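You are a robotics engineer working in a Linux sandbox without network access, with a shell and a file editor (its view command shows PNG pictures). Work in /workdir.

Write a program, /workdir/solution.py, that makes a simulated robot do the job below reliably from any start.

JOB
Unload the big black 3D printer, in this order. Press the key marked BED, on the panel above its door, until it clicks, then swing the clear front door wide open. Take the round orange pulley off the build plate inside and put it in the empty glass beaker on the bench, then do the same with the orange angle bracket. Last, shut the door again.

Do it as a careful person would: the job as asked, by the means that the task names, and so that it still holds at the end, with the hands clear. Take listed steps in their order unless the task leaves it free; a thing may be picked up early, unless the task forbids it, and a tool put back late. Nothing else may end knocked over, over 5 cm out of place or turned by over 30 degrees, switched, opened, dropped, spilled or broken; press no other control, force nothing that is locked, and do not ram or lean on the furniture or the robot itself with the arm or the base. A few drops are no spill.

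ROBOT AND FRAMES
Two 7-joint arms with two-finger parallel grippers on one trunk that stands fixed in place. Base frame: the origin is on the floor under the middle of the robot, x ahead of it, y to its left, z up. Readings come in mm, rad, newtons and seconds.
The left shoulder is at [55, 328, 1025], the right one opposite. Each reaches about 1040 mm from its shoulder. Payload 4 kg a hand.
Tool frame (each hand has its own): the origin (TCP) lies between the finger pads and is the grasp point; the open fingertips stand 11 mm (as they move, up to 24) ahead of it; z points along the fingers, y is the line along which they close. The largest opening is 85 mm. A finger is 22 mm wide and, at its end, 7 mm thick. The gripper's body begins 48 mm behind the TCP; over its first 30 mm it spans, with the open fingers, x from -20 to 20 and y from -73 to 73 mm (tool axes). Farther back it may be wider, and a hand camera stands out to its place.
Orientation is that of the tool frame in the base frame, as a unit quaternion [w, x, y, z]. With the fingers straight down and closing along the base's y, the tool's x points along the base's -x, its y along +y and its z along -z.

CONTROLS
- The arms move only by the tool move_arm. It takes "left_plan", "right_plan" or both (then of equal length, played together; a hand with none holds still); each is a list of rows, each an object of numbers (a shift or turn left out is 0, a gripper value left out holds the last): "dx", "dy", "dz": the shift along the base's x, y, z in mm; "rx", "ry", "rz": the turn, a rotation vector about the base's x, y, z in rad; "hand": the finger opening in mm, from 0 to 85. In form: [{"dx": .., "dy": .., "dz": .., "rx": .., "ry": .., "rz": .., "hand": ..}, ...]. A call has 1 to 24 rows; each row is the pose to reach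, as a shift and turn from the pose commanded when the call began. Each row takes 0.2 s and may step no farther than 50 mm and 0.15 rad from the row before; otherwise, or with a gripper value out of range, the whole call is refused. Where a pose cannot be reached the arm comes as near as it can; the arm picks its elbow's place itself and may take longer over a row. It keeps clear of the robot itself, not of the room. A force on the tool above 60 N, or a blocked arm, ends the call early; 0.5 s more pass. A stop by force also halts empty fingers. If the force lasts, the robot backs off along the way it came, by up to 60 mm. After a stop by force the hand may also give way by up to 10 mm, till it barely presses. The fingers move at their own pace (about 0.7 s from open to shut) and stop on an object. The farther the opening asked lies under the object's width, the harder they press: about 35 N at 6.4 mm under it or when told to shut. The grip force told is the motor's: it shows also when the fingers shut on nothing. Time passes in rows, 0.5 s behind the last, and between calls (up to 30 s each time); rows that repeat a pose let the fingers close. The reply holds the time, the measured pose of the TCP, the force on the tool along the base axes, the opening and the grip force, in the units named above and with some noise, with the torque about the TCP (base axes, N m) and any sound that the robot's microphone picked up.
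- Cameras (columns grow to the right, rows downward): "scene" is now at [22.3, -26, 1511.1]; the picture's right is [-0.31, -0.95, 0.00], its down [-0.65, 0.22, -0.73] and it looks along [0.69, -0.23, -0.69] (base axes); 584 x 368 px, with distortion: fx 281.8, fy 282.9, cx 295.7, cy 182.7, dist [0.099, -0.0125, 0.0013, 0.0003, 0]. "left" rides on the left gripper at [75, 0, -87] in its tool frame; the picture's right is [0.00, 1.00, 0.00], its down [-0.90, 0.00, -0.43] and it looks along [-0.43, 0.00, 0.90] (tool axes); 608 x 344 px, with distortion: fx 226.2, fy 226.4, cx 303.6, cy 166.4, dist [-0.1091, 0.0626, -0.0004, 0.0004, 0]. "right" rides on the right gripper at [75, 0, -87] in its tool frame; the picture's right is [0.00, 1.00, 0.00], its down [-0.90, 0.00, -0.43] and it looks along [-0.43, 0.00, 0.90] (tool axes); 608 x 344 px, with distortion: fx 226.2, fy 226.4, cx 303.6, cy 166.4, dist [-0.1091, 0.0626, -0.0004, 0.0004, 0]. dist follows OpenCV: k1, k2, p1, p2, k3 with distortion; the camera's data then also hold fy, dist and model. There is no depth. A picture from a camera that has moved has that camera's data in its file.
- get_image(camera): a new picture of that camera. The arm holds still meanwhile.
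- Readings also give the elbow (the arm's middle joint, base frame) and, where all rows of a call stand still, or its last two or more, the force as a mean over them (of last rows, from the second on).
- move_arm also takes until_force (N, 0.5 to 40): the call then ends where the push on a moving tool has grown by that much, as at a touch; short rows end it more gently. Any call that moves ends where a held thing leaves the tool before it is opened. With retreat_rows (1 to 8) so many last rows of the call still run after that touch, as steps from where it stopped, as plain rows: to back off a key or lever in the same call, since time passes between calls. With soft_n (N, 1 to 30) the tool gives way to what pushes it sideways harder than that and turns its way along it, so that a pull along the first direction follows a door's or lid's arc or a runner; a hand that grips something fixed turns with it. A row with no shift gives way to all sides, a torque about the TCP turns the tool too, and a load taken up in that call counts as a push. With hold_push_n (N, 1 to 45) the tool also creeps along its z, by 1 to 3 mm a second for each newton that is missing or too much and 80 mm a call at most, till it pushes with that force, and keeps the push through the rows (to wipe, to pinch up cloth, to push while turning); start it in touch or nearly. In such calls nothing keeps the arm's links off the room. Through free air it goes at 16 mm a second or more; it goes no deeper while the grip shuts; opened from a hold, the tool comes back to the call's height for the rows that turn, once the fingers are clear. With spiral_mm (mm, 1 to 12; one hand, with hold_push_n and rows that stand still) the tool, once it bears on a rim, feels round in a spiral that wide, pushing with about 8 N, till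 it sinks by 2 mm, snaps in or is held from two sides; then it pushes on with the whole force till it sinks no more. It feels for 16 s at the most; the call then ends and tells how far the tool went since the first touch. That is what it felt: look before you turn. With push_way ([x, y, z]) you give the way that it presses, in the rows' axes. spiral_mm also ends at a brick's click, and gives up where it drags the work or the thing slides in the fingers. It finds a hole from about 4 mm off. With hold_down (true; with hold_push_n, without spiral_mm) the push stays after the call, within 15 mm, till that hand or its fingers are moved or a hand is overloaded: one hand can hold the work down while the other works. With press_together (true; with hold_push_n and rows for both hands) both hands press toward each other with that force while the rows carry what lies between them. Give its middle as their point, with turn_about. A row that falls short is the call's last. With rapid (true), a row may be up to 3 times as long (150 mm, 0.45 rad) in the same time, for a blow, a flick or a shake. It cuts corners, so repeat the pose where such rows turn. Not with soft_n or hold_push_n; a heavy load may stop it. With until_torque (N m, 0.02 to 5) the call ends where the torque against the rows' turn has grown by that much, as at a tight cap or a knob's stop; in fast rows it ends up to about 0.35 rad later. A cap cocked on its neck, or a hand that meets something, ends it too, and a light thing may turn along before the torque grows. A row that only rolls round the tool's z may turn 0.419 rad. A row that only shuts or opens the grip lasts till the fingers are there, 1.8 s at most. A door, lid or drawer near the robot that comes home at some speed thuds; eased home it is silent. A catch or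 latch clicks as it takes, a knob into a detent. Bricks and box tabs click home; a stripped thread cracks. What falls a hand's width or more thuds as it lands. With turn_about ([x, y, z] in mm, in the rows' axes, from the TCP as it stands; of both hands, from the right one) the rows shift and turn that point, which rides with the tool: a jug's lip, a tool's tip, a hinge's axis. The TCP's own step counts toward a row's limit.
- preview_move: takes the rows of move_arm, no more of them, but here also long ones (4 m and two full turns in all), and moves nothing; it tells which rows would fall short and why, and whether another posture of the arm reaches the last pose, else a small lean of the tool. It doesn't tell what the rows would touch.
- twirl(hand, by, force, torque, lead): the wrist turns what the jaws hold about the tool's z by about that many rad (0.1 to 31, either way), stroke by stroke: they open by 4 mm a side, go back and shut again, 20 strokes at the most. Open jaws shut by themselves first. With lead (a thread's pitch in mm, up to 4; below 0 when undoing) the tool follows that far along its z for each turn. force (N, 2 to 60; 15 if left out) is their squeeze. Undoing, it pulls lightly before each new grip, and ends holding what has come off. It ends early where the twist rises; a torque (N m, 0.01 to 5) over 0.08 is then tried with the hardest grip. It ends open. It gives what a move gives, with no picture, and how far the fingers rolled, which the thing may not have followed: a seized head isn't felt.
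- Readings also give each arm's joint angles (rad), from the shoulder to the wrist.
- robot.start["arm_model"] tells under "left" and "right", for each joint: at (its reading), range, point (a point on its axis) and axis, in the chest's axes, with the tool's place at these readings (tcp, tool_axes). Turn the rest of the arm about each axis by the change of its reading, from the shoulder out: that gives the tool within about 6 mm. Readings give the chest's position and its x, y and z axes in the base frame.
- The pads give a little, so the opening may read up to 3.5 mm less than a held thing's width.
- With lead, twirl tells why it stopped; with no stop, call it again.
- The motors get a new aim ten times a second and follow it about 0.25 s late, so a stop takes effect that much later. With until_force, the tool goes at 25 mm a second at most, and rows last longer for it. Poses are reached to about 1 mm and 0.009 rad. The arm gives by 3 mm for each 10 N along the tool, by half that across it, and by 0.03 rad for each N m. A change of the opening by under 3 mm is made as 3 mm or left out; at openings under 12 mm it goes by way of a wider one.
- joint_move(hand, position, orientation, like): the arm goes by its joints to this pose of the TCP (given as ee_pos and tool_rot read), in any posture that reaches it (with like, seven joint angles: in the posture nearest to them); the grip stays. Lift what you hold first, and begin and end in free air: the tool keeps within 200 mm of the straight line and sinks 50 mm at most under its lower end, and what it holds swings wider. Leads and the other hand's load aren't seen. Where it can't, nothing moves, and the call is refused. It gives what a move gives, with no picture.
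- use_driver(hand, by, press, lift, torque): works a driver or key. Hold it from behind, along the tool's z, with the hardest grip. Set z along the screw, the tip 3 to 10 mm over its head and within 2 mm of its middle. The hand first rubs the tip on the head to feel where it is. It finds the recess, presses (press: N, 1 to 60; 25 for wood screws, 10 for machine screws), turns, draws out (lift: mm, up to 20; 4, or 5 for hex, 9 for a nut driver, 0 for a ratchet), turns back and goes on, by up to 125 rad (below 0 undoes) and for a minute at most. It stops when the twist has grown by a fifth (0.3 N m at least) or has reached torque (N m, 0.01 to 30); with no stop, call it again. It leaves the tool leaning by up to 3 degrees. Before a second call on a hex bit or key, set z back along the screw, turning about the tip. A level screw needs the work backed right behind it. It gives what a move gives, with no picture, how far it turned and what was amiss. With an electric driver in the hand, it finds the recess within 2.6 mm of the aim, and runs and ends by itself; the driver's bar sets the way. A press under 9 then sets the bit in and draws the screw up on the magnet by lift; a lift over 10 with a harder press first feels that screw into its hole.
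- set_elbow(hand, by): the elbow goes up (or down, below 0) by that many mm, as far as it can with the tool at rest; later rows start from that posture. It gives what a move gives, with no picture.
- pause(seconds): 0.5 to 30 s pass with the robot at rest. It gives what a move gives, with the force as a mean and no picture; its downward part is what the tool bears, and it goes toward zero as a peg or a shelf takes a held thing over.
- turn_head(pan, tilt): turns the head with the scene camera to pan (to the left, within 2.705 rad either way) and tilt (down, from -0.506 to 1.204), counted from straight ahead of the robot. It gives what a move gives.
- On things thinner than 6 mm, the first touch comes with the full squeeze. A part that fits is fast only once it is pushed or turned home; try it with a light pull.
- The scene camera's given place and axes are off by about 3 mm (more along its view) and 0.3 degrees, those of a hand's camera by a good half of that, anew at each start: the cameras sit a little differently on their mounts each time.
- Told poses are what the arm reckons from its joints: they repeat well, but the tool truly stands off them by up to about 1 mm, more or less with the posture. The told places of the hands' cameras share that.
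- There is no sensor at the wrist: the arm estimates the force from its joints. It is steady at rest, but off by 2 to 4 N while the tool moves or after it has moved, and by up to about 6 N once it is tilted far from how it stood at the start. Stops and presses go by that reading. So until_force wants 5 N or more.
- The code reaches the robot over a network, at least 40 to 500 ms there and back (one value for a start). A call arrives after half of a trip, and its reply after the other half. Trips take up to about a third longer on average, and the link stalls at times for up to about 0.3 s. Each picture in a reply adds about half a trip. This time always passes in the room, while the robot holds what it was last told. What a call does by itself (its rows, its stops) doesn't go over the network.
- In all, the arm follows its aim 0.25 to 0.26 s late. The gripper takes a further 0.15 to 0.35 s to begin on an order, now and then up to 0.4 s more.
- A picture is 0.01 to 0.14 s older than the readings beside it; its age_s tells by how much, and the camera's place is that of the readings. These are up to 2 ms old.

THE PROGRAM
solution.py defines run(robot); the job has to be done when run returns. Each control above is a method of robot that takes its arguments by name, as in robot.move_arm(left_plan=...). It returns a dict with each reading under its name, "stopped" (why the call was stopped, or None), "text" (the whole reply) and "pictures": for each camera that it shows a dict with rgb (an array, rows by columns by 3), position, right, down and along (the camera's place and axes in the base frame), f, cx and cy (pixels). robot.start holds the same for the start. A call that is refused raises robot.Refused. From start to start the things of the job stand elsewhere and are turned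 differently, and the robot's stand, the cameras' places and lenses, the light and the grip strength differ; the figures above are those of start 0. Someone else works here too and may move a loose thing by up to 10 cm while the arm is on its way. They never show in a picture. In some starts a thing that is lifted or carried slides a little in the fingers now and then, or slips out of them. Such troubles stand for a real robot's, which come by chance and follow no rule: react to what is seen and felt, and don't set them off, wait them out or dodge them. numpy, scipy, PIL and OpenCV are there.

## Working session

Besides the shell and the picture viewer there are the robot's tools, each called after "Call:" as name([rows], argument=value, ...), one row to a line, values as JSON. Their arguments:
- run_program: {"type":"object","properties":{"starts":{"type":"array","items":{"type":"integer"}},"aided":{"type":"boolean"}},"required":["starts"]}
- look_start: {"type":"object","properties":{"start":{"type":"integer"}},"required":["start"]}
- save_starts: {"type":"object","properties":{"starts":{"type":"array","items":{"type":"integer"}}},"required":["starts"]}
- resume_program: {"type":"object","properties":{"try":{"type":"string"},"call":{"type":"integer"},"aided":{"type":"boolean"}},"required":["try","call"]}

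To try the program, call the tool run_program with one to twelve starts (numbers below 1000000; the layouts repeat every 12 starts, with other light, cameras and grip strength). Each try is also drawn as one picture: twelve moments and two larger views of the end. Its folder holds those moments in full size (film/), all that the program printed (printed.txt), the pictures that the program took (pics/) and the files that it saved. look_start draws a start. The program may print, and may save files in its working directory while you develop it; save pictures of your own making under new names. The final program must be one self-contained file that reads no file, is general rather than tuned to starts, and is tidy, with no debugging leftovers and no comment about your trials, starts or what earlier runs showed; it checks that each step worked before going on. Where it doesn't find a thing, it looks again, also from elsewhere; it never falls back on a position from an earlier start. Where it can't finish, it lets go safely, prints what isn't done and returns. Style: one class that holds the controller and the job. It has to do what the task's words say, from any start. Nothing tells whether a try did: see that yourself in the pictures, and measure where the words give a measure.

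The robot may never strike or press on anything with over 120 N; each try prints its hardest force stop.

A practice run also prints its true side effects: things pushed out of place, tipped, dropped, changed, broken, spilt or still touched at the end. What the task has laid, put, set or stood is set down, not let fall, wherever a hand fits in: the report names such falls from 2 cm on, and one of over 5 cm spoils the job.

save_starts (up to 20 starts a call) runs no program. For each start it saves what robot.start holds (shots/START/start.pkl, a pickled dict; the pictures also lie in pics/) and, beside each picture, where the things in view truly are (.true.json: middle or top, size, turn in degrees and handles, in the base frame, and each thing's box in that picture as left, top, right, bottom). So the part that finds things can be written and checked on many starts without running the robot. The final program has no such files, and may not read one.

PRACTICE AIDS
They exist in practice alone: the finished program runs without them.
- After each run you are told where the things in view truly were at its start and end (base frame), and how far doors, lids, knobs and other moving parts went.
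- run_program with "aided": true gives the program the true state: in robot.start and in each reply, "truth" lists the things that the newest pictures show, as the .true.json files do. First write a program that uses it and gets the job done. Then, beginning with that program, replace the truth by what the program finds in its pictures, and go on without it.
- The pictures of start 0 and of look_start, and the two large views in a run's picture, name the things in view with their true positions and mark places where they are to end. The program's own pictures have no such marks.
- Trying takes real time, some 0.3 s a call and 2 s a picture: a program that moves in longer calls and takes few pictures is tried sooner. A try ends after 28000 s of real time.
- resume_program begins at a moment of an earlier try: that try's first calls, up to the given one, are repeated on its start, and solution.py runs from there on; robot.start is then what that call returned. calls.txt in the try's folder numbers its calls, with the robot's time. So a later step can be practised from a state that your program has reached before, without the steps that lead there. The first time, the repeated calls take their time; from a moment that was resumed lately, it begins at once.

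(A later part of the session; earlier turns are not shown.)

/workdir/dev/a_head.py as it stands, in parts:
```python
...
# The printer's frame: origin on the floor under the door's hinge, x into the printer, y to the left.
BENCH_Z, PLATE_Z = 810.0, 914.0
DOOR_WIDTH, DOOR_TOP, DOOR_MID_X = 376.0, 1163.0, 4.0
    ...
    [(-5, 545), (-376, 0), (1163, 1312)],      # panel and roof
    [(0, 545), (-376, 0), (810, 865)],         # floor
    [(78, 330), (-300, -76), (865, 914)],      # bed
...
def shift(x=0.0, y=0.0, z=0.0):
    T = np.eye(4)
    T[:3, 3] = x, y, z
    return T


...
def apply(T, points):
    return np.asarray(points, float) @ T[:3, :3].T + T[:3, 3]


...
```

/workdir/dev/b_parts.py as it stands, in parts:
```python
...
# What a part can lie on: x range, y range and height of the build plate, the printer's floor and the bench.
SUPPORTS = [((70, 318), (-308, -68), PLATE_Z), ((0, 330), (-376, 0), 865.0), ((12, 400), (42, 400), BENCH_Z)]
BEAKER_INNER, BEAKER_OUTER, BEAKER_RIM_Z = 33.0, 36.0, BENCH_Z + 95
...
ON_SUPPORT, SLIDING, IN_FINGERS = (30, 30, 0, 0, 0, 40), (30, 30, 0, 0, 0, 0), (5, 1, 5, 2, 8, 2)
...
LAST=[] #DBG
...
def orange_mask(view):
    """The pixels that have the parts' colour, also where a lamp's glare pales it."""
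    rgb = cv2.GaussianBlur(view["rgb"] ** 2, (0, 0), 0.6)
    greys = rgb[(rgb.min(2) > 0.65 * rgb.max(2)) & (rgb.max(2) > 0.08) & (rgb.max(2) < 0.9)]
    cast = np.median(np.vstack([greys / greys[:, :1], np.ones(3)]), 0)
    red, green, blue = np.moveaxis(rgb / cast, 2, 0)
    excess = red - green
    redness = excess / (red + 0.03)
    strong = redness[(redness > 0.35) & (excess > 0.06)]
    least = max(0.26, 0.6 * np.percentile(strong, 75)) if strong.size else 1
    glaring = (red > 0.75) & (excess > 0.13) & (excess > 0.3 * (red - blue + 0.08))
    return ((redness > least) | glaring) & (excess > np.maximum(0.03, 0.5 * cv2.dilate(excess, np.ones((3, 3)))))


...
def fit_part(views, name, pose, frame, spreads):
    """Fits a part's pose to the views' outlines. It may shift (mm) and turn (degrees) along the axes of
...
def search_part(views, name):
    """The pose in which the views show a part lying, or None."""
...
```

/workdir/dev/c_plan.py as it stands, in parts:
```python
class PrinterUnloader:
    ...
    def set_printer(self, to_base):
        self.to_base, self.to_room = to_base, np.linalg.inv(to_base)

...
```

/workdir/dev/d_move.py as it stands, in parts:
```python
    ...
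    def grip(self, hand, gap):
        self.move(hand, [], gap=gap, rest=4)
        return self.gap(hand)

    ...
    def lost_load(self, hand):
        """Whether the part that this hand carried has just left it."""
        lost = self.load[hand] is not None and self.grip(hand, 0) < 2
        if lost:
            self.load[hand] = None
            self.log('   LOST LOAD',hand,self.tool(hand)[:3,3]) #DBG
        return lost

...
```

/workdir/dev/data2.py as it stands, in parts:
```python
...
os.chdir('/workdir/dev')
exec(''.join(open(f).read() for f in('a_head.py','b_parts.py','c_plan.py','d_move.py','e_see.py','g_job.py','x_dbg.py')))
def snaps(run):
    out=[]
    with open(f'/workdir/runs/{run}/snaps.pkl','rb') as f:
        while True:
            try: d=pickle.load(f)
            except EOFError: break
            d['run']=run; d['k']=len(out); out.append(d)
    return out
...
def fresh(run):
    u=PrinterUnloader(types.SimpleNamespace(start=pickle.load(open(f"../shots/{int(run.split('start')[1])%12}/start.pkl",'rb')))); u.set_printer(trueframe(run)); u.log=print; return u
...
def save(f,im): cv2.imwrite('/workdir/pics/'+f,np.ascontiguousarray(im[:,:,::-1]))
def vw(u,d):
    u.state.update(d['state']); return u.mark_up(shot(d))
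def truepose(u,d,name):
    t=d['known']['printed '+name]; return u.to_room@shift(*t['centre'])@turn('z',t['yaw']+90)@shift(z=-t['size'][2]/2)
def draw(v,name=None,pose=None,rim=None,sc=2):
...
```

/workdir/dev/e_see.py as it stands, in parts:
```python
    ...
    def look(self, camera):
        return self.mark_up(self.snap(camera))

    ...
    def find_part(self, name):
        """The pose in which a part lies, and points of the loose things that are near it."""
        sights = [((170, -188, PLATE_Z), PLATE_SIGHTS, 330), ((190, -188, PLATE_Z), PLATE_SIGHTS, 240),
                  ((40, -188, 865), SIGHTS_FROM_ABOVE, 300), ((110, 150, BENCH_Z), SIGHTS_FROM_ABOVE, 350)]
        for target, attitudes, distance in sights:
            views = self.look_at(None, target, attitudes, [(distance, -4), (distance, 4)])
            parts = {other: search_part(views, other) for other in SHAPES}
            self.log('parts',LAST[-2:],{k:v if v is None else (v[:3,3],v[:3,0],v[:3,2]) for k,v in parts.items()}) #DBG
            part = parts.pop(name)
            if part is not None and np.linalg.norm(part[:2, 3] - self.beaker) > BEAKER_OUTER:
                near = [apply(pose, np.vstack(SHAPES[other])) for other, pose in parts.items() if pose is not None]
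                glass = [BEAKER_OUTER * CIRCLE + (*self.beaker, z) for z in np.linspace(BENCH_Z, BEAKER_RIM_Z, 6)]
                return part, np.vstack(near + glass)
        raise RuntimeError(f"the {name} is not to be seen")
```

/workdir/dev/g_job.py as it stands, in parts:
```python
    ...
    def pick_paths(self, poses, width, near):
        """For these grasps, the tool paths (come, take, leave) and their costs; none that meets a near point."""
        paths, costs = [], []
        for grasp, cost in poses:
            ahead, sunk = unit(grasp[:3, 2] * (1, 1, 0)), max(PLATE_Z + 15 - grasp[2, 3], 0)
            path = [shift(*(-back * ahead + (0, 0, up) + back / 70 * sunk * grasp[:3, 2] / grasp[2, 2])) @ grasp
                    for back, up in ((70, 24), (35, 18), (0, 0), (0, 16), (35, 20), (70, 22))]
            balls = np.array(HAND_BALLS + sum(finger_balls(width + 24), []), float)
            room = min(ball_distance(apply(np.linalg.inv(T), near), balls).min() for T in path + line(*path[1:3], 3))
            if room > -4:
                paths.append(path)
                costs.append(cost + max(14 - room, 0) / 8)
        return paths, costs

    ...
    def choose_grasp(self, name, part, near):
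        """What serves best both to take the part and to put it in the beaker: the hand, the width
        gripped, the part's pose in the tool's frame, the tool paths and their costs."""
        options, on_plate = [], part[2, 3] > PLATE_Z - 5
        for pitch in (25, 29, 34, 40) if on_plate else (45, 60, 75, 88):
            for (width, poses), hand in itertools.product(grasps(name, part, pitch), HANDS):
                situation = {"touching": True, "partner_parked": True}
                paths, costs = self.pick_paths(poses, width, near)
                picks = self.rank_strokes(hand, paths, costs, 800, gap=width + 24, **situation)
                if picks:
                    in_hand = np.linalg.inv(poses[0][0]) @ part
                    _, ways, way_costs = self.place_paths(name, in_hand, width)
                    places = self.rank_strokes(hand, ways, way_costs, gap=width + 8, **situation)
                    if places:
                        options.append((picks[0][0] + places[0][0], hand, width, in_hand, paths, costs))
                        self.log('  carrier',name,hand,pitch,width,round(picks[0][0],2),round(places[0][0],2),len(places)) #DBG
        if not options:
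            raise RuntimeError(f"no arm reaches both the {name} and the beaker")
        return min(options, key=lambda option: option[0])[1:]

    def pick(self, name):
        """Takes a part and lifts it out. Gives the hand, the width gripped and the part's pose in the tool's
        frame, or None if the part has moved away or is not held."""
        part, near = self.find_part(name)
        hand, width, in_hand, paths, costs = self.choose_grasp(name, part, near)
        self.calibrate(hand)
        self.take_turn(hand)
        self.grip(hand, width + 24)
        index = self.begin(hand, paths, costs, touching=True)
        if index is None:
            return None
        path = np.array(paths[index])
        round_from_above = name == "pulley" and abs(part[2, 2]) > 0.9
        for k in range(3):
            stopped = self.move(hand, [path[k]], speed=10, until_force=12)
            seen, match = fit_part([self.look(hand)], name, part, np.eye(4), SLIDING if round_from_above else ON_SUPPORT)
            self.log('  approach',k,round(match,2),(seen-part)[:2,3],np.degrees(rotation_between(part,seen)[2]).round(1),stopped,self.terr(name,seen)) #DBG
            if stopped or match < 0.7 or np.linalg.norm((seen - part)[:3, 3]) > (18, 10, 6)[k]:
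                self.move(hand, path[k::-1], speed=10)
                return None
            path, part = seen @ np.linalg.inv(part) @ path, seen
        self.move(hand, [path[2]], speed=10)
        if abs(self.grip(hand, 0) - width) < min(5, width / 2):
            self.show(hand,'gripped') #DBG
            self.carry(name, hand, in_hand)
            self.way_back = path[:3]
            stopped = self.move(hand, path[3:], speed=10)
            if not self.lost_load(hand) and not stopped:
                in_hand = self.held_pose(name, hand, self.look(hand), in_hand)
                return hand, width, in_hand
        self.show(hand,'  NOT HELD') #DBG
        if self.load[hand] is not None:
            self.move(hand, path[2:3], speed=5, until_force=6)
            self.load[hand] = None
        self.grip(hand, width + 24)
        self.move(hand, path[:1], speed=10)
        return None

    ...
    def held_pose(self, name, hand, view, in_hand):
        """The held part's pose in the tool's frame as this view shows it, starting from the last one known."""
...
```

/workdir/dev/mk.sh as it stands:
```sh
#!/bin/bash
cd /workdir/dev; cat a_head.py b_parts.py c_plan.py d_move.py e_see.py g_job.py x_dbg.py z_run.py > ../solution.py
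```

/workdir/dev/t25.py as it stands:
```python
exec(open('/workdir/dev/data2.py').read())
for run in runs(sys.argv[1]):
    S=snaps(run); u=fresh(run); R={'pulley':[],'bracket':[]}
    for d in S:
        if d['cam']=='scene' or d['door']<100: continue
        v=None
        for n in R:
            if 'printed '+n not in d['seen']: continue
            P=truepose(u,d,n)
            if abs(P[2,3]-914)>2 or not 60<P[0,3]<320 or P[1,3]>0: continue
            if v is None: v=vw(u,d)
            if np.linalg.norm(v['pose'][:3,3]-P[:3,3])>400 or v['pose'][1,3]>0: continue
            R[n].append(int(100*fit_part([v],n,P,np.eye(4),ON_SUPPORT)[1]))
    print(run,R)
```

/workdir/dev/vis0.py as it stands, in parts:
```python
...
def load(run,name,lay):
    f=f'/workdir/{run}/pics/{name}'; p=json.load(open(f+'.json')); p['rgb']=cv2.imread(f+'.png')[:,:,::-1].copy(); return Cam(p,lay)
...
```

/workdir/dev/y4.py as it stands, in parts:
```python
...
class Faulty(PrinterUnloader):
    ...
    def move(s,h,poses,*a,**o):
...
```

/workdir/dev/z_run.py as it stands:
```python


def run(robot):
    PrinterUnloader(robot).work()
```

Call:
run_program(starts=[0,1,2,3,6,9,11], aided=true)

```text
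start 0: the program ran to its end; ended at 293 s after 163 calls; force stops 0; side effects: none; picture: runs/022_start0/film.png
truly, at the start (base frame, mm): printer bed key middle [529.0, -367.0, 1213.0], slid to -0.0 (shut 0.0, open 2.0); printer door middle [535.0, -395.0, 1013.0], turned to 0.0 degrees (shut 0.0, open 115.0); printed pulley middle [670.0, -350.0, 924.0], turned -90.0 degrees; lab beaker middle [633.0, -57.0, 857.0], turned 9.0 degrees; printed bracket middle [670.0, -440.0, 931.0], turned -90.0 degrees; printer heat key middle [529.0, -344.0, 1213.0], slid to -0.0 (shut 0.0, open 2.0); printer model key middle [529.0, -321.0, 1213.0], slid to -0.0 (shut 0.0, open 2.0); printer start key middle [529.0, -405.0, 1213.0], slid to -0.0 (shut 0.0, open 2.0); lamp pouch middle [556.0, 448.0, 823.0], turned -48.0 degrees; fan pouch middle [620.0, 329.0, 836.0], turned -60.0 degrees; dial pouch middle [620.0, 310.0, 822.0], turned -52.0 degrees; beeper pouch middle [616.0, 403.0, 822.0], turned -30.0 degrees; build plate middle [719.0, -394.0, 918.0], turned -90.0 degrees; light sensor pouch middle [599.0, 530.0, 822.0], turned -119.0 degrees; push switch pouch middle [662.0, 448.0, 824.0], turned -34.0 degrees; display hand middle [663.0, 82.0, 983.0], turned -90.0 degrees
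truly, at the end (base frame, mm): printer bed key middle [529.0, -367.0, 1213.0], slid to -0.0 (shut 0.0, open 2.0); printer door middle [353.0, -146.0, 1013.0], turned to 110.3 degrees (shut 0.0, open 115.0); printed pulley middle [615.0, -392.0, 872.0], turned 22.0 degrees; lab beaker middle [633.0, -57.0, 857.0], turned 9.0 degrees; printed bracket middle [670.0, -440.0, 931.0], turned -90.0 degrees; printer stop key middle [529.0, -429.0, 1213.0], slid to -0.0 (shut 0.0, open 2.0); printer start key middle [529.0, -405.0, 1213.0], slid to -0.0 (shut 0.0, open 2.0); printer heat key middle [529.0, -344.0, 1213.0], slid to -0.0 (shut 0.0, open 2.0); printer model key middle [529.0, -321.0, 1213.0], slid to -0.0 (shut 0.0, open 2.0); build plate middle [719.0, -394.0, 918.0], turned -90.0 degrees; three-d printer middle [800.0, -398.0, 1060.0], turned -90.0 degrees; bed carriage middle [805.0, -396.0, 897.0], slid to -0.0 (shut 0.0, open 267.0); laminated sign middle [547.0, -910.0, 1144.0], turned -90.0 degrees; print head middle [853.0, -514.0, 1233.0], slid to 120.0 (shut -120.0, open 120.0)
truly, parts that move: printer bed key slides from 0 (shut) to 2 (open) mm: -0 at the start, -0 to 1.7 on the way, -0 at the end; printer door turns from 0 (shut) to 115 (open) degrees: 0 at the start, 0 to 110.3 on the way, 110.3 at the end; printer heat key slides from 0 (shut) to 2 (open) mm: -0 at the start, -0 to -0 on the way, -0 at the end; printer model key slides from 0 (shut) to 2 (open) mm: -0 at the start, -0 to -0 on the way, -0 at the end; printer start key slides from 0 (shut) to 2 (open) mm: -0 at the start, -0 to -0 on the way, -0 at the end; printer lid turns from 0 (shut) to 100 (open) degrees: -0 at the start, -0 to -0 on the way, -0 at the end; printer gantry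 slides from -80 (shut) to 120 (open) mm: 120 at the start, 120 to 120 on the way, 120 at the end; printer stop key slides from 0 (shut) to 2 (open) mm: -0 at the start, -0 to -0 on the way, -0 at the end
Stopped, since no arm reaches both the pulley and the beaker. Not done: put the pulley in the beaker, put the bracket in the beaker, shut the door, draw the arms back.

start 1: the program ran to its end; ended at 359 s after 187 calls; force stops 0; side effects: old bracket on the floor; picture: runs/022_start1/film.png
truly, at the start (base frame, mm): printer bed key middle [729.0, -17.0, 1213.0], slid to -0.0 (shut 0.0, open 2.0); printer door middle [735.0, -45.0, 1013.0], turned to 0.0 degrees (shut 0.0, open 115.0); printed pulley middle [870.0, 0.0, 924.0], turned -90.0 degrees; lab beaker middle [845.0, 284.0, 857.0], turned -85.0 degrees; printed bracket middle [870.0, -90.0, 931.0], turned -90.0 degrees; laminated sign middle [747.0, -560.0, 1144.0], turned -90.0 degrees; printer stop key middle [729.0, -79.0, 1213.0], slid to -0.0 (shut 0.0, open 2.0)
truly, at the end (base frame, mm): printer bed key middle [729.0, -17.0, 1213.0], slid to -0.0 (shut 0.0, open 2.0); printer door middle [553.0, 204.0, 1013.0], turned to 110.1 degrees (shut 0.0, open 115.0); printed pulley middle [841.0, 282.0, 824.0], turned -109.0 degrees; lab beaker middle [845.0, 284.0, 857.0], turned -85.0 degrees; printer model key middle [729.0, 29.0, 1213.0], slid to -0.0 (shut 0.0, open 2.0); display hand middle [863.0, 432.0, 983.0], turned -90.0 degrees; display hand lead middle [770.0, 340.0, 805.0]; printer heat key middle [729.0, 6.0, 1213.0], slid to -0.0 (shut 0.0, open 2.0); printer start key middle [729.0, -55.0, 1213.0], slid to -0.0 (shut 0.0, open 2.0); tied lead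 hank middle [955.0, 335.0, 824.0], turned -30.0 degrees; printer stop key middle [729.0, -79.0, 1213.0], slid to -0.0 (shut 0.0, open 2.0); build plate middle [921.0, -44.0, 918.0], turned -90.0 degrees; black usb cable middle [747.0, 415.0, 679.0]; light string reel middle [892.0, 572.0, 831.0], turned -90.0 degrees
truly, parts that move: printer bed key slides from 0 (shut) to 2 (open) mm: -0 at the start, -0 to 1.7 on the way, -0 at the end; printer door turns from 0 (shut) to 115 (open) degrees: 0 at the start, 0 to 110.1 on the way, 110.1 at the end; printer stop key slides from 0 (shut) to 2 (open) mm: -0 at the start, -0 to -0 on the way, -0 at the end; printer model key slides from 0 (shut) to 2 (open) mm: -0 at the start, -0 to -0 on the way, -0 at the end; printer heat key slides from 0 (shut) to 2 (open) mm: -0 at the start, -0 to -0 on the way, -0 at the end; printer start key slides from 0 (shut) to 2 (open) mm: -0 at the start, -0 to -0 on the way, -0 at the end; printer lid turns from 0 (shut) to 100 (open) degrees: -0 at the start, -0 to -0 on the way, -0 at the end; printer gantry slides from -80 (shut) to 120 (open) mm: 120 at the start, 120 to 120 on the way, 120 at the end
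Stopped, since the bracket is not to be seen. Not done: put the bracket in the beaker, shut the door, draw the arms back.

start 2: the program ran to its end; ended at 304 s after 150 calls; force stops 0; side effects: old pulley on the floor; old pulley was dropped, not set down; picture: runs/022_start2/film.png
truly, at the start (base frame, mm): printer bed key middle [679.0, -67.0, 1213.0], slid to -0.0 (shut 0.0, open 2.0); printer door middle [685.0, -95.0, 1013.0], turned to 0.0 degrees (shut 0.0, open 115.0); printed pulley middle [820.0, -50.0, 924.0], turned -90.0 degrees; lab beaker middle [779.0, 232.0, 857.0], turned -92.0 degrees; printed bracket middle [820.0, -140.0, 931.0], turned -90.0 degrees; printer stop key middle [679.0, -129.0, 1213.0], slid to -0.0 (shut 0.0, open 2.0); printer start key middle [679.0, -105.0, 1213.0], slid to -0.0 (shut 0.0, open 2.0); laminated sign middle [697.0, -610.0, 1144.0], turned -90.0 degrees; printer heat key middle [679.0, -44.0, 1213.0], slid to -0.0 (shut 0.0, open 2.0); printer model key middle [679.0, -21.0, 1213.0], slid to -0.0 (shut 0.0, open 2.0)
truly, at the end (base frame, mm): printer bed key middle [679.0, -67.0, 1213.0], slid to -0.0 (shut 0.0, open 2.0); printer door middle [503.0, 154.0, 1013.0], turned to 110.3 degrees (shut 0.0, open 115.0); printed pulley middle [499.0, 299.0, 10.0], turned -117.0 degrees; lab beaker middle [779.0, 232.0, 857.0], turned -92.0 degrees; printed bracket middle [820.0, -140.0, 931.0], turned -90.0 degrees; printer model key middle [679.0, -21.0, 1213.0], slid to -0.0 (shut 0.0, open 2.0); display hand middle [813.0, 382.0, 983.0], turned -90.0 degrees; printer heat key middle [679.0, -44.0, 1213.0], slid to -0.0 (shut 0.0, open 2.0); display hand lead middle [720.0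, 290.0, 805.0]; printer start key middle [679.0, -105.0, 1213.0], slid to -0.0 (shut 0.0, open 2.0); tied lead hank middle [905.0, 285.0, 824.0], turned -30.0 degrees; printer stop key middle [679.0, -129.0, 1213.0], slid to -0.0 (shut 0.0, open 2.0); build plate middle [869.0, -94.0, 918.0], turned -90.0 degrees; black usb cable middle [697.0, 365.0, 679.0]; light string reel middle [842.0, 522.0, 831.0], turned -90.0 degrees
truly, parts that move: printer bed key slides from 0 (shut) to 2 (open) mm: -0 at the start, -0 to 1.6 on the way, -0 at the end; printer door turns from 0 (shut) to 115 (open) degrees: 0 at the start, 0 to 110.3 on the way, 110.3 at the end; printer stop key slides from 0 (shut) to 2 (open) mm: -0 at the start, -0 to -0 on the way, -0 at the end; printer start key slides from 0 (shut) to 2 (open) mm: -0 at the start, -0 to -0 on the way, -0 at the end; printer heat key slides from 0 (shut) to 2 (open) mm: -0 at the start, -0 to -0 on the way, -0 at the end; printer model key slides from 0 (shut) to 2 (open) mm: -0 at the start, -0 to -0 on the way, -0 at the end; printer lid turns from 0 (shut) to 100 (open) degrees: -0 at the start, -0 to -0 on the way, -0 at the end; printer gantry slides from -80 (shut) to 120 (open) mm: 120 at the start, 120 to 120 on the way, 120 at the end
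Stopped, since the pulley is not to be seen. Not done: put the pulley in the beaker, put the bracket in the beaker, shut the door, draw the arms back.

start 3: the program ran to its end; ended at 401 s after 194 calls; force stops 0; side effects: old bracket on the floor; picture: runs/022_start3/film.png
truly, at the start (base frame, mm): printer bed key middle [629.0, -17.0, 1213.0], slid to -0.0 (shut 0.0, open 2.0); printer door middle [635.0, -45.0, 1013.0], turned to 0.0 degrees (shut 0.0, open 115.0); printed pulley middle [770.0, 0.0, 924.0], turned -90.0 degrees; lab beaker middle [752.0, 300.0, 857.0], turned -171.0 degrees; printed bracket middle [770.0, -90.0, 931.0], turned -90.0 degrees; laminated sign middle [647.0, -560.0, 1144.0], turned -90.0 degrees; printer stop key middle [629.0, -79.0, 1213.0], slid to -0.0 (shut 0.0, open 2.0); printer start key middle [629.0, -55.0, 1213.0], slid to -0.0 (shut 0.0, open 2.0); card linkage middle [673.0, -529.0, 1271.0], turned -90.0 degrees; printer model key middle [629.0, 29.0, 1213.0], slid to -0.0 (shut 0.0, open 2.0); printer heat key middle [629.0, 6.0, 1213.0], slid to -0.0 (shut 0.0, open 2.0); display hand lead middle [670.0, 340.0, 805.0]
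truly, at the end (base frame, mm): printer bed key middle [629.0, -17.0, 1213.0], slid to -0.0 (shut 0.0, open 2.0); printer door middle [452.0, 203.0, 1013.0], turned to 110.0 degrees (shut 0.0, open 115.0); printed pulley middle [756.0, 300.0, 824.0], turned -144.0 degrees; lab beaker middle [752.0, 300.0, 857.0], turned -171.0 degrees; printer model key middle [629.0, 29.0, 1213.0], slid to -0.0 (shut 0.0, open 2.0); display hand middle [763.0, 432.0, 983.0], turned -90.0 degrees; display hand lead middle [670.0, 340.0, 805.0]; printer heat key middle [629.0, 6.0, 1213.0], slid to -0.0 (shut 0.0, open 2.0); printer start key middle [629.0, -55.0, 1213.0], slid to -0.0 (shut 0.0, open 2.0); tied lead hank middle [855.0, 335.0, 824.0], turned -30.0 degrees; printer stop key middle [629.0, -79.0, 1213.0], slid to -0.0 (shut 0.0, open 2.0); build plate middle [775.0, -46.0, 918.0], turned -91.0 degrees; black usb cable middle [647.0, 415.0, 679.0]; light string reel middle [792.0, 572.0, 831.0], turned -90.0 degrees
truly, parts that move: printer bed key slides from 0 (shut) to 2 (open) mm: -0 at the start, -0 to 1.6 on the way, -0 at the end; printer door turns from 0 (shut) to 115 (open) degrees: 0 at the start, 0 to 110 on the way, 110 at the end; printer stop key slides from 0 (shut) to 2 (open) mm: -0 at the start, -0 to -0 on the way, -0 at the end; printer start key slides from 0 (shut) to 2 (open) mm: -0 at the start, -0 to -0 on the way, -0 at the end; printer model key slides from 0 (shut) to 2 (open) mm: -0 at the start, -0 to -0 on the way, -0 at the end; printer heat key slides from 0 (shut) to 2 (open) mm: -0 at the start, -0 to -0 on the way, -0 at the end; printer lid turns from 0 (shut) to 100 (open) degrees: -0 at the start, -0 to -0 on the way, -0 at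 the end; printer gantry slides from -80 (shut) to 120 (open) mm: 120 at the start, 120 to 120 on the way, 120 at the end
Stopped, since the bracket is not to be seen. Not done: put the bracket in the beaker, shut the door, draw the arms back.

start 6: the program ran to its end; ended at 413 s after 231 calls; force stops 0; side effects: none; picture: runs/022_start6/film.png
truly, at the start (base frame, mm): printer bed key middle [633.0, 44.0, 1213.0], slid to -0.0 (shut 0.0, open 2.0); printer door middle [658.0, 28.0, 1013.0], turned to 0.0 degrees (shut 0.0, open 115.0); printed pulley middle [721.0, 156.0, 924.0], turned -45.0 degrees; lab beaker middle [497.0, 333.0, 857.0], turned 34.0 degrees; printed bracket middle [785.0, 92.0, 931.0], turned -45.0 degrees; display hand middle [411.0, 456.0, 983.0], turned -45.0 degrees; display hand lead middle [410.0, 326.0, 805.0]; printer model key middle [601.0, 76.0, 1213.0], slid to -0.0 (shut 0.0, open 2.0); tied lead hank middle [544.0, 453.0, 824.0], turned 15.0 degrees; printer heat key middle [617.0, 60.0, 1213.0], slid to -0.0 (shut 0.0, open 2.0); light string reel middle [332.0, 576.0, 831.0], turned -45.0 degrees; dial pouch middle [219.0, 586.0, 822.0], turned -7.0 degrees; fan pouch middle [206.0, 600.0, 836.0], turned -15.0 degrees; printer start key middle [660.0, 17.0, 1213.0], slid to -0.0 (shut 0.0, open 2.0); tied lead hank middle [553.0, 588.0, 824.0], turned -45.0 degrees
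truly, at the end (base frame, mm): printer bed key middle [633.0, 44.0, 1213.0], slid to -0.0 (shut 0.0, open 2.0); printer door middle [658.0, 28.0, 1013.0], turned to -0.0 degrees (shut 0.0, open 115.0); lab beaker middle [497.0, 334.0, 857.0], turned 34.0 degrees; printed bracket middle [498.0, 336.0, 875.0], turned -145.0 degrees; lamp pouch middle [76.0, 639.0, 823.0], turned -3.0 degrees; light sensor pouch middle [49.0, 728.0, 822.0], turned -74.0 degrees
truly, parts that move: printer bed key slides from 0 (shut) to 2 (open) mm: -0 at the start, -0 to 1.8 on the way, -0 at the end; printer door turns from 0 (shut) to 115 (open) degrees: 0 at the start, 0 to 110 on the way, -0 at the end; printer model key slides from 0 (shut) to 2 (open) mm: -0 at the start, -0 to -0 on the way, -0 at the end; printer heat key slides from 0 (shut) to 2 (open) mm: -0 at the start, -0 to -0 on the way, -0 at the end; printer start key slides from 0 (shut) to 2 (open) mm: -0 at the start, -0 to -0 on the way, -0 at the end; printer stop key slides from 0 (shut) to 2 (open) mm: -0 at the start, -0 to -0 on the way, -0 at the end; printer lid turns from 0 (shut) to 100 (open) degrees: -0 at the start, -0 to -0 on the way, -0 at the end; printer gantry slides from -80 (shut) to 120 (open) mm: 120 at the start, 120 to 120 on the way, 120 at the end

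start 9: the program ran to its end; ended at 544 s after 310 calls; force stops 0; side effects: none; picture: runs/022_start9/film.png
truly, at the start (base frame, mm): printer bed key middle [598.0, 150.0, 1213.0], slid to -0.0 (shut 0.0, open 2.0); printer door middle [623.0, 134.0, 1013.0], turned to 0.0 degrees (shut 0.0, open 115.0); printed pulley middle [686.0, 262.0, 924.0], turned -45.0 degrees; lab beaker middle [465.0, 457.0, 857.0], turned -39.0 degrees; printed bracket middle [750.0, 198.0, 931.0], turned -45.0 degrees; printer model key middle [566.0, 182.0, 1213.0], slid to -0.0 (shut 0.0, open 2.0); printer heat key middle [582.0, 166.0, 1213.0], slid to -0.0 (shut 0.0, open 2.0); display hand middle [375.0, 562.0, 983.0], turned -45.0 degrees; display hand lead middle [375.0, 432.0, 805.0]; printer start key middle [625.0, 123.0, 1213.0], slid to -0.0 (shut 0.0, open 2.0); printer stop key middle [642.0, 106.0, 1213.0], slid to -0.0 (shut 0.0, open 2.0); tied lead hank middle [509.0, 559.0, 824.0], turned 15.0 degrees; build plate middle [751.0, 265.0, 918.0], turned -45.0 degrees
truly, at the end (base frame, mm): printer bed key middle [598.0, 150.0, 1213.0], slid to -0.0 (shut 0.0, open 2.0); printer door middle [623.0, 134.0, 1013.0], turned to 0.0 degrees (shut 0.0, open 115.0); printed pulley middle [471.0, 454.0, 824.0], turned -26.0 degrees; lab beaker middle [464.0, 458.0, 857.0], turned -39.0 degrees; printed bracket middle [464.0, 455.0, 851.0], turned -68.0 degrees; fan pouch middle [171.0, 706.0, 836.0], turned -15.0 degrees; lamp pouch middle [41.0, 745.0, 823.0], turned -3.0 degrees; beeper pouch middle [116.0, 756.0, 822.0], turned 15.0 degrees; dial pouch middle [184.0, 693.0, 822.0], turned -7.0 degrees; push switch pouch middle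 [116.0, 820.0, 824.0], turned 11.0 degrees; light sensor pouch middle [14.0, 834.0, 822.0], turned -74.0 degrees; timer pouch middle [233.0, 819.0, 836.0], turned -3.0 degrees; light string reel middle [297.0, 682.0, 831.0], turned -45.0 degrees; display hand middle [375.0, 562.0, 983.0], turned -45.0 degrees; servo pouch middle [225.0, 833.0, 822.0], turned -15.0 degrees; motor pack box middle [134.0, 978.0, 880.0], turned -6.0 degrees
truly, parts that move: printer bed key slides from 0 (shut) to 2 (open) mm: -0 at the start, -0 to 2 on the way, -0 at the end; printer door turns from 0 (shut) to 115 (open) degrees: 0 at the start, 0 to 110.2 on the way, 0 at the end; printer model key slides from 0 (shut) to 2 (open) mm: -0 at the start, -0 to -0 on the way, -0 at the end; printer heat key slides from 0 (shut) to 2 (open) mm: -0 at the start, -0 to -0 on the way, -0 at the end; printer start key slides from 0 (shut) to 2 (open) mm: -0 at the start, -0 to -0 on the way, -0 at the end; printer stop key slides from 0 (shut) to 2 (open) mm: -0 at the start, -0 to -0 on the way, -0 at the end; printer lid turns from 0 (shut) to 100 (open) degrees: -0 at the start, -0 to -0 on the way, -0 at the end; printer gantry slides from -80 (shut) to 120 (open) mm: 120 at the start, 120 to 120 on the way, 120 at the end

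start 11: the program ran to its end; ended at 558 s after 302 calls; force stops 0; side effects: none; picture: runs/022_start11/film.png
truly, at the start (base frame, mm): printer bed key middle [527.0, 150.0, 1213.0], slid to -0.0 (shut 0.0, open 2.0); printer door middle [552.0, 134.0, 1013.0], turned to 0.0 degrees (shut 0.0, open 115.0); printed pulley middle [615.0, 262.0, 924.0], turned -45.0 degrees; lab beaker middle [400.0, 445.0, 857.0], turned 62.0 degrees; printed bracket middle [679.0, 198.0, 931.0], turned -45.0 degrees; display hand middle [305.0, 562.0, 983.0], turned -45.0 degrees; printer model key middle [495.0, 182.0, 1213.0], slid to -0.0 (shut 0.0, open 2.0); printer heat key middle [511.0, 166.0, 1213.0], slid to -0.0 (shut 0.0, open 2.0); display hand lead middle [304.0, 432.0, 805.0]; tied lead hank middle [438.0, 559.0, 824.0], turned 15.0 degrees; printer start key middle [554.0, 123.0, 1213.0], slid to -0.0 (shut 0.0, open 2.0); light string reel middle [226.0, 682.0, 831.0], turned -45.0 degrees; printer stop key middle [571.0, 106.0, 1213.0], slid to -0.0 (shut 0.0, open 2.0); tied lead hank middle [447.0, 694.0, 824.0], turned -45.0 degrees; build plate middle [681.0, 265.0, 918.0], turned -45.0 degrees; three-d printer middle [741.0, 319.0, 1060.0], turned -45.0 degrees
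truly, at the end (base frame, mm): printer bed key middle [527.0, 150.0, 1213.0], slid to -0.0 (shut 0.0, open 2.0); printer door middle [552.0, 134.0, 1013.0], turned to 0.0 degrees (shut 0.0, open 115.0); printed pulley middle [408.0, 443.0, 824.0], turned 8.0 degrees; lab beaker middle [400.0, 445.0, 857.0], turned 62.0 degrees; printed bracket middle [402.0, 445.0, 851.0], turned -85.0 degrees; fan pouch middle [100.0, 706.0, 836.0], turned -15.0 degrees; display hand middle [305.0, 562.0, 983.0], turned -45.0 degrees; light string reel middle [226.0, 682.0, 831.0], turned -45.0 degrees; lamp pouch middle [-30.0, 745.0, 823.0], turned -3.0 degrees; timer pouch middle [162.0, 819.0, 836.0], turned -3.0 degrees; push switch pouch middle [46.0, 820.0, 824.0], turned 11.0 degrees; servo pouch middle [155.0, 833.0, 822.0], turned -15.0 degrees; light sensor pouch middle [-57.0, 834.0, 822.0], turned -74.0 degrees; motor pack box middle [63.0, 978.0, 880.0], turned -6.0 degrees; tied lead hank middle [324.0, 808.0, 829.0], turned -15.0 degrees; small speaker middle [253.0, 927.0, 843.0], turned -39.0 degrees
truly, parts that move: printer bed key slides from 0 (shut) to 2 (open) mm: -0 at the start, -0 to 1.9 on the way, -0 at the end; printer door turns from 0 (shut) to 115 (open) degrees: 0 at the start, 0 to 110.4 on the way, 0 at the end; printer model key slides from 0 (shut) to 2 (open) mm: -0 at the start, -0 to -0 on the way, -0 at the end; printer heat key slides from 0 (shut) to 2 (open) mm: -0 at the start, -0 to -0 on the way, -0 at the end; printer start key slides from 0 (shut) to 2 (open) mm: -0 at the start, -0 to -0 on the way, -0 at the end; printer stop key slides from 0 (shut) to 2 (open) mm: -0 at the start, -0 to -0 on the way, -0 at the end; printer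 gantry slides from -80 (shut) to 120 (open) mm: 120 at the start, 120 to 120 on the way, 120 at the end; printer lid turns from 0 (shut) to 100 (open) degrees: -0 at the start, -0 to -0 on the way, -0 at the end
```

```bash
cd /workdir/dev; ./mk.sh; cd ../runs; for s in 0 1 9; do echo == $s; sed -n '/FAULT/,$p' 022_start$s/log.txt | grep -v -e carrier -e 'printer err' -e pinched -e calibrated -e 'approach . 0.9' -e 'in hand' -e door -e home -e click | sed 's/np.float64//g; s/array//g; s/  */ /g; s/\(\.[0-9][0-9]\)[0-9]*/\1/g' | cut -c1-170 | head -32; done
```

```text
== 0
[167.3] FAULT pulley5
[175.4] LOST LOAD right [ 58.56 -145.4 962.5 ]
[175.4] NOT HELD right P[ 58.6 -145.4 962.5] F[ 1.1 1.7 -1.2] gap 0.0 gf 25.9 stop None
[185.8] parts [(0.85), (0.98)] {'pulley': (([ 63.71, -125.28, 887. ]), ([-0., -0., -1.]), ([-0.43, -0.9 , 0. ])), 'bracket': (([ 145.07, -230.96, 914. ]), ([1. , 0.01, 0.
[201.1] approach 0 0.61 [2.52 0.75] 27.6 None err [ 1.9 -7.7 15. ] tilt 180/90
[212.1] parts [(0.87), (0.98)] {'pulley': (([ 61.51, -126.79, 887. ]), ([-0., -0., -1.]), ([-0.42, -0.91, 0. ])), 'bracket': (([ 143.32, -230.52, 914. ]), ([ 1., -0., 0.]
[228.4] approach 0 0.02 [14.61 -7.23] 7.9 None err [-10.6 41.2 15. ] tilt 180/90
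[240.3] parts [(0.87), (0.99)] {'pulley': (([ 80.84, -185.33, 865. ]), ([0.95, 0.31, 0. ]), ([0., 0., 1.])), 'bracket': (([ 143.68, -230.72, 914. ]), ([1. , 0.02, 0. ]), 
[251.7] approach 0 0.84 [0.75 0.88] 0.0 None err [-2.3 0.3 3. ] tilt 180/0
[254.8] approach 1 0.63 [ 1.18 -0.79] 0.0 None err [-1.1 -0.5 3. ] tilt 180/0
[262.8] parts [(0.86), (0.98)] {'pulley': (([ 81.78, -184.86, 865. ]), ([ 0.11, -0.99, 0. ]), ([0., 0., 1.])), 'bracket': (([ 144.56, -230.92, 914. ]), ([1. , 0.02, 0. ])
[272.6] approach 0 0.85 [ 0.17 -0.42] 0.0 None err [-1.9 -0.5 3. ] tilt 180/0
[275.7] approach 1 0.62 [0.93 0.48] 0.0 None err [-1. -0.1 3. ] tilt 180/0
[286.5] parts [(0.85), (0.99)] {'pulley': (([ 81.36, -187.82, 887. ]), ([-0., -0., -1.]), ([-0.92, -0.39, 0. ])), 'bracket': (([ 143.6 , -230.57, 914. ]), ([1. , 0.01, 0.
== 1
[208.9] FAULT beaker
[230.4] rim [8.32 0.14] 0.65 0.13 err [-12.6 68.6]
[232.0] BEAKER GONE
[238.7] beaker [ 93.01 208.68] [112.64 138.98] 1.0 0.94
[248.4] rim [ 0.74 -0. ] 0.69 0.92 err [-0.5 -1.2]
[248.4] place 0 ((40, 0), -10, 4, 9.7) 1
[253.4] rim [ 1.39 -0.66] 0.21 1.0 err [ 0.9 -1.9]
[253.4] place 1 ((40, 0), -10, 3, 10.0) 1
[257.9] rim [-0.53 -0.5 ] 0.44 0.72 err [-1.1 -1.7]
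[257.9] lowered left P[102.5 140.9 932.4] F[ 0.9 -1.6 3.6] gap 43.2 gf 36.1 stop None
[261.9] gained 258 
[264.5] gained 0 
[264.5] truth {'d pulley': ([110.0, 138.0, 824.0], 0), 'b beaker': ([114.0, 140.0, 857.0], 0), ' bracket': ([139.0, -234.0, 931.0], 0)}
[283.8] parts [0.8, (0.98)] {'pulley': None, 'bracket': (([ 141.41, -234.02, 914. ]), ([1. , 0.05, 0. ]), ([0., 0., 1.]))}
[305.0] gripped left P[ 108.8 -212.3 945.6] F[ 0.7 -1.9 0.6] gap 5.2 gf 34.3 stop None
[305.0] FAULT bracket5
[313.9] NOT HELD left P[ 38.9 -214.3 967.3] F[1.1 0.8 3.8] gap 4.8 gf 34.3 stop None
[321.4] HOP left [ 0.63 0.78 -0.18 1.37 -1.61 -0.71 1.29] [ 0. -0. 0. 0. -0. 0. 0.01] thud
[322.9] HOP left [ 0.56 0.62 -0.26 1.48 -1.75 -0.66 1.45] [-0. 0. -0. -0. 0. -0.01 0. ] thud
[325.9] parts [0.8, 0.8] {'pulley': None, 'bracket': None}
[333.8] parts [0.8, 0.8] {'pulley': None, 'bracket': None}
[340.4] parts [0.8, 0.8] {'pulley': None, 'bracket': None}
[351.9] parts [(0.99), 0.8] {'pulley': (([112.58, 139.11, 810. ]), ([0.77, 0.63, 0. ]), ([0., 0., 1.])), 'bracket': None}
== 9
[268.9] FAULT beaker
[286.8] rim [-15.18 13.24] 0.67 0.52 err [-2.8 -2.9]
[286.8] place 0 ((60, -15), 0, 5, 8.8) 1
[290.6] rim [0.52 0.23] 0.31 0.95 err [-2.3 -2.7]
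[290.6] place 1 ((60, -15), 0, 5, 8.8) 1
[294.3] rim [0.25 1.89] 0.58 0.71 err [-2.1 -0.8]
[294.3] lowered left P[113.7 151.1 936.7] F[-1.1 -0.6 -0.4] gap 43.6 gf 40.5 stop None
[297.5] gained 11 
[299.6] gained 1369 
[299.6] truth {'d pulley': ([122.0, 146.0, 824.0], 0), 'b beaker': ([120.0, 153.0, 857.0], 0), ' bracket': ([140.0, -232.0, 931.0], 0)}
[316.0] parts [0.8, (0.94)] {'pulley': None, 'bracket': (([ 140.47, -233.35, 914. ]), ([1., 0., 0.]), ([0., 0., 1.]))}
[334.1] gripped left P[ 109.6 -210.9 949.1] F[ 0.9 0.9 -3.5] gap 4.7 gf 38.0 stop None
[334.1] FAULT bracket4
[340.9] LOST LOAD left [ 74.64 -210.81 968.9 ]
[340.9] NOT HELD left P[ 74.6 -210.8 968.9] F[ 1. 1.8 -2.9] gap 0.0 gf 32.6 stop None
[350.1] parts [0.8, (0.94)] {'pulley': None, 'bracket': (([ 110.68, -234.61, 914. ]), ([ 0.92, -0.38, 0. ]), ([0., 0., 1.]))}
[370.8] gripped left P[ 90.1 -202.4 949.6] F[-0.6 0.4 -3.5] gap 4.7 gf 38.1 stop None
[415.8] rim [-0.13 1.09] 0.57 0.76 err [-1.5 -0.4]
[415.8] place 0 ((50, 45), 10, 46, 4.2) 1
[420.2] rim [-0.01 0.23] 0.44 0.81 err [-1.5 -0.2]
[420.2] place 1 ((50, 45), 10, 46, 4.1) 1
[426.1] rim [ 0.45 -0.21] 0.42 0.97 err [-1. -0.4]
[426.1] lowered left P[106.9 160.2 927.5] F[ 0.4 1.7 -1.2] gap 4.7 gf 37.8 stop None
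[430.1] gained 74 
[432.1] gained 406 
[432.1] truth {'d pulley': ([123.0, 146.0, 824.0], 0), 'b beaker': ([121.0, 154.0, 857.0], 0), ' bracket': ([119.0, 151.0, 851.0], 0)}
[432.1] [('left', 55), ('left', 25), ('right', 0.0)]
```

```bash
cd /workdir/dev; cat > t22.py <<'E'
exec(open('/workdir/dev/data2.py').read())
run='022_start0'; S=snaps(run); u=fresh(run)
ims=[]
for d in [d for d in S if d['state']['time']>178]:
    u.set_printer(d['to_base']); u.mounts.update(d['mounts']); v=vw(u,d); im=draw(v,'pulley',truepose(u,d,'pulley'),sc=1)[60:330,120:490].copy()
    cv2.putText(im,str(d['state']['time']),(5,20),0,.6,(255,255,0)); ims.append(im)
ims=[ims[k] for k in(0,2,3,5,6,8,9,13,14)]
save('a.png',np.vstack([np.hstack(ims[k:k+3]) for k in(0,3,6)]))
E
python t22.py
```

```text
(no output)
```

View /workdir/pics/a.png

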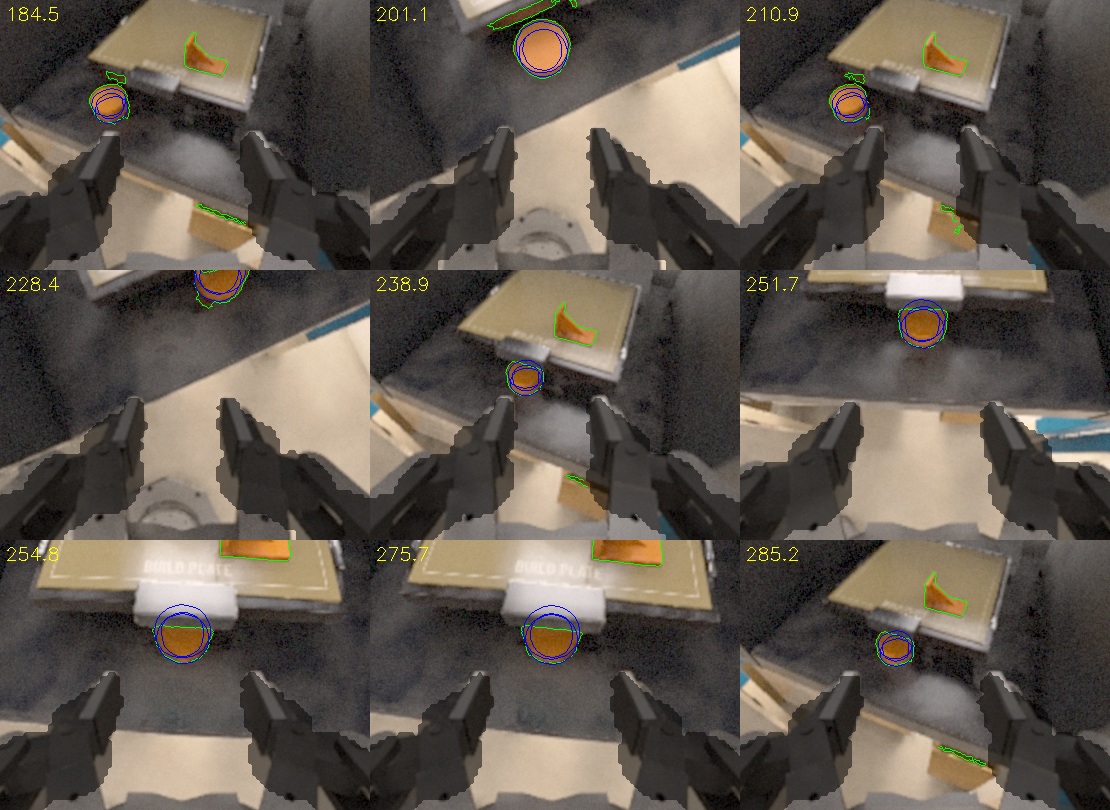

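```bash
cd /workdir/dev; python - <<'E'
def sub(f,a,b):
    s=open(f).read(); assert s.count(a)==1,(f,a,s.count(a)); open(f,'w').write(s.replace(a,b))
sub('a_head.py','BENCH_Z, PLATE_Z = 810.0, 914.0','BENCH_Z, FLOOR_Z, PLATE_Z = 810.0, 862.0, 914.0')
sub('a_head.py','(810, 865)],         # floor','(810, 863)],         # floor')
sub('b_parts.py','((0, 330), (-376, 0), 865.0)','((0, 110), (-376, 0), FLOOR_Z)')
sub('e_see.py','(40, -188, 865)','(40, -188, FLOOR_Z)')
sub('g_job.py','else (45, 60, 75, 88):','else (20, 35, 50, 65, 80):')
sub('g_job.py','''            path = [shift(*(-back * ahead + (0, 0, up) + back / 70 * sunk * grasp[:3, 2] / grasp[2, 2])) @ grasp
                    for back, up in ((70, 24), (35, 18), (0, 0), (0, 16), (35, 20), (70, 22))]
''','''            away = grasp[:3, 2] / min(grasp[2, 2], -0.7)
            path = [shift(*(-back * ahead + (0, 0, up) + back / 70 * sunk * away)) @ grasp
                    for back, up in ((70, 24), (35, 18), (0, 0), (0, 5 if sunk else 16), (35, 20), (70, 22))]
''')
sub('g_job.py','''            stopped = self.move(hand, path[3:], speed=10)
            if not self.lost_load(hand) and not stopped:
                in_hand = self.held_pose(name, hand, self.look(hand), in_hand)
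                return hand, width, in_hand
''','''            self.move(hand, path[3:], speed=10)
            if not self.lost_load(hand):
                return hand, width, self.held_pose(name, hand, self.look(hand), in_hand)
''')
sub('g_job.py','''        if self.load[hand] is not None:
            self.move(hand, path[2:3], speed=5, until_force=6)
            self.load[hand] = None
        self.grip(hand, width + 24)
''','''        self.grip(hand, width + 24)
''')
sub('g_job.py','if stopped or match < 0.7 or','if stopped or match < 0.6 or')
E
cat > t30.py <<'E'
exec(open('/workdir/dev/data2.py').read())
run='022_start0'; S=snaps(run); u=fresh(run)
S=[d for d in S if d['state']['time']>178 and 'find_part' in d['tag']]
for a,b in zip(S[::2],S[1::2]):
    u.set_printer(a['to_base']); u.mounts.update(a['mounts']); V=[vw(u,a),vw(u,b)]
    P=search_part(V,'pulley'); T=apply(u.to_room,a['known']['printed pulley']['centre'])
    print(LAST[-1],P[:3,3],P[:3,2],T,fit_part(V,'pulley',shift(*T[:2],862),np.eye(4),ON_SUPPORT)[1],u.mounts['right'])
E
python t30.py
```

```text
0.8189975261903175 [  69.72 -124.45  884.  ] [-0.67 -0.74  0.  ] [  64.72 -126.78  872.  ] 0.7737177338250084 [ 2.26 -0.34 -0.3  -0.01 -0.09  0.2 ]
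0.8687296616933751 [  55.07 -141.53  884.  ] [0.41 0.91 0.  ] [  64.72 -126.78  872.  ] 0.7967570350034316 [ 2.26 -0.34 -0.3  -0.01 -0.09  0.2 ]
0.8768075484914348 [  82.29 -188.66  884.  ] [-0.98 -0.19  0.  ] [  83.84 -184.74  872.  ] 0.8725603991153281 [ 2.26 -0.34 -0.3  -0.01 -0.09  0.2 ]
0.8678126394226631 [  64.36 -194.56  884.  ] [0.96 0.28 0.  ] [  83.84 -184.74  872.  ] 0.8559527862898649 [ 2.26 -0.34 -0.3  -0.01 -0.09  0.2 ]
0.8590245741469269 [  65.73 -195.9   884.  ] [0.83 0.55 0.  ] [  83.84 -184.74  872.  ] 0.8581482824114095 [ 2.26 -0.34 -0.3  -0.01 -0.09  0.2 ]
```

```bash
cd /workdir/dev; python - <<'E'
def sub(f,a,b):
    s=open(f).read(); assert s.count(a)==1,(f,a,s.count(a)); open(f,'w').write(s.replace(a,b))
sub('b_parts.py','''    return ((redness > least) | glaring) & (excess > np.maximum(0.03, 0.5 * cv2.dilate(excess, np.ones((3, 3)))))
''','''    blur, glow = (share * cv2.dilate(excess, np.ones((size, size))) for share, size in ((0.5, 3), (0.17, 41)))
    return ((redness > least) | glaring) & (excess > np.maximum(0.03, np.maximum(blur, glow)))
''')
E
python t30.py; python t25.py '02[1]_*' | cut -c1-200
cat > t22.py <<'E'
exec(open('/workdir/dev/data2.py').read())
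run='022_start0'; S=snaps(run); u=fresh(run)
d=[d for d in S if d['state']['time']>178][0]
u.set_printer(d['to_base']); u.mounts.update(d['mounts']); v=vw(u,d); im=draw(v,'pulley',truepose(u,d,'pulley'),sc=6)[6*120:6*200,6*190:6*280].copy()
raw=cv2.resize((255*v['rgb']**2).astype('uint8'),None,fx=6,fy=6)[6*120:6*200,6*190:6*280]
save('a.png',np.hstack([im,raw])); print(d['known']['printed pulley'])
E
python t22.py | cut -c1-400
```

```text
0.9237498278672434 [  65.18 -122.9   884.  ] [-0.47 -0.88  0.  ] [  64.72 -126.78  872.  ] 0.8518548880351942 [ 2.26 -0.34 -0.3  -0.01 -0.09  0.2 ]
0.9318516627055058 [  54.1 -141.9  884. ] [0.46 0.89 0.  ] [  64.72 -126.78  872.  ] 0.8727631578947368 [ 2.26 -0.34 -0.3  -0.01 -0.09  0.2 ]
0.8953131190818557 [  82.44 -183.76  862.  ] [0. 0. 1.] [  83.84 -184.74  872.  ] 0.8937167203889373 [ 2.26 -0.34 -0.3  -0.01 -0.09  0.2 ]
0.8962382631005896 [  63.65 -192.37  884.  ] [0.98 0.18 0.  ] [  83.84 -184.74  872.  ] 0.8925692136579537 [ 2.26 -0.34 -0.3  -0.01 -0.09  0.2 ]
0.8867816091954024 [  64.81 -194.43  884.  ] [0.91 0.4  0.  ] [  83.84 -184.74  872.  ] 0.8841406940760389 [ 2.26 -0.34 -0.3  -0.01 -0.09  0.2 ]
021_start108 {'pulley': [100, 99, 98, 96, 97], 'bracket': [94, 98, 99, 99, 98, 98, 94, 96, 98, 99, 99]}
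021_start109 {'pulley': [100, 99, 98, 98, 96], 'bracket': [97, 96, 98, 97, 96, 97, 98, 95, 99, 93, 90]}
021_start110 {'pulley': [100, 100, 98, 99, 98], 'bracket': [97, 99, 98, 99, 99, 98, 95, 98, 98, 95, 91]}
021_start111 {'pulley': [94, 99, 99, 98, 97], 'bracket': [99, 98, 98, 98, 97, 98, 93, 99, 98, 97, 98]}
021_start114 {'pulley': [100, 100, 98, 93, 95], 'bracket': [95, 99, 96, 97, 96, 98, 88, 96, 99, 96, 97]}
021_start115 {'pulley': [100, 99, 97, 94, 97], 'bracket': [98, 98, 99, 98, 98, 98, 98, 99, 98, 98, 96]}
021_start117 {'pulley': [100, 100, 97, 98, 99], 'bracket': [98, 99, 99, 99, 99, 99, 96, 94, 98, 99, 95]}
021_start118 {'pulley': [99, 98, 98, 96, 98], 'bracket': [98, 97, 98, 98, 97, 98, 97, 96, 98, 97, 97]}
021_start119 {'pulley': [99, 99, 95, 96, 96], 'bracket': [99, 98, 99, 98, 98, 97, 98, 94, 98, 98, 94]}
{'name': 'printed pulley', 'centre': [596.0, -334.0, 872.0], 'size': [44.0, 44.0, 20.0], 'yaw': 23.0, 'tilt': 180, 'foot_top_z': [862.0, 882.0]}
```

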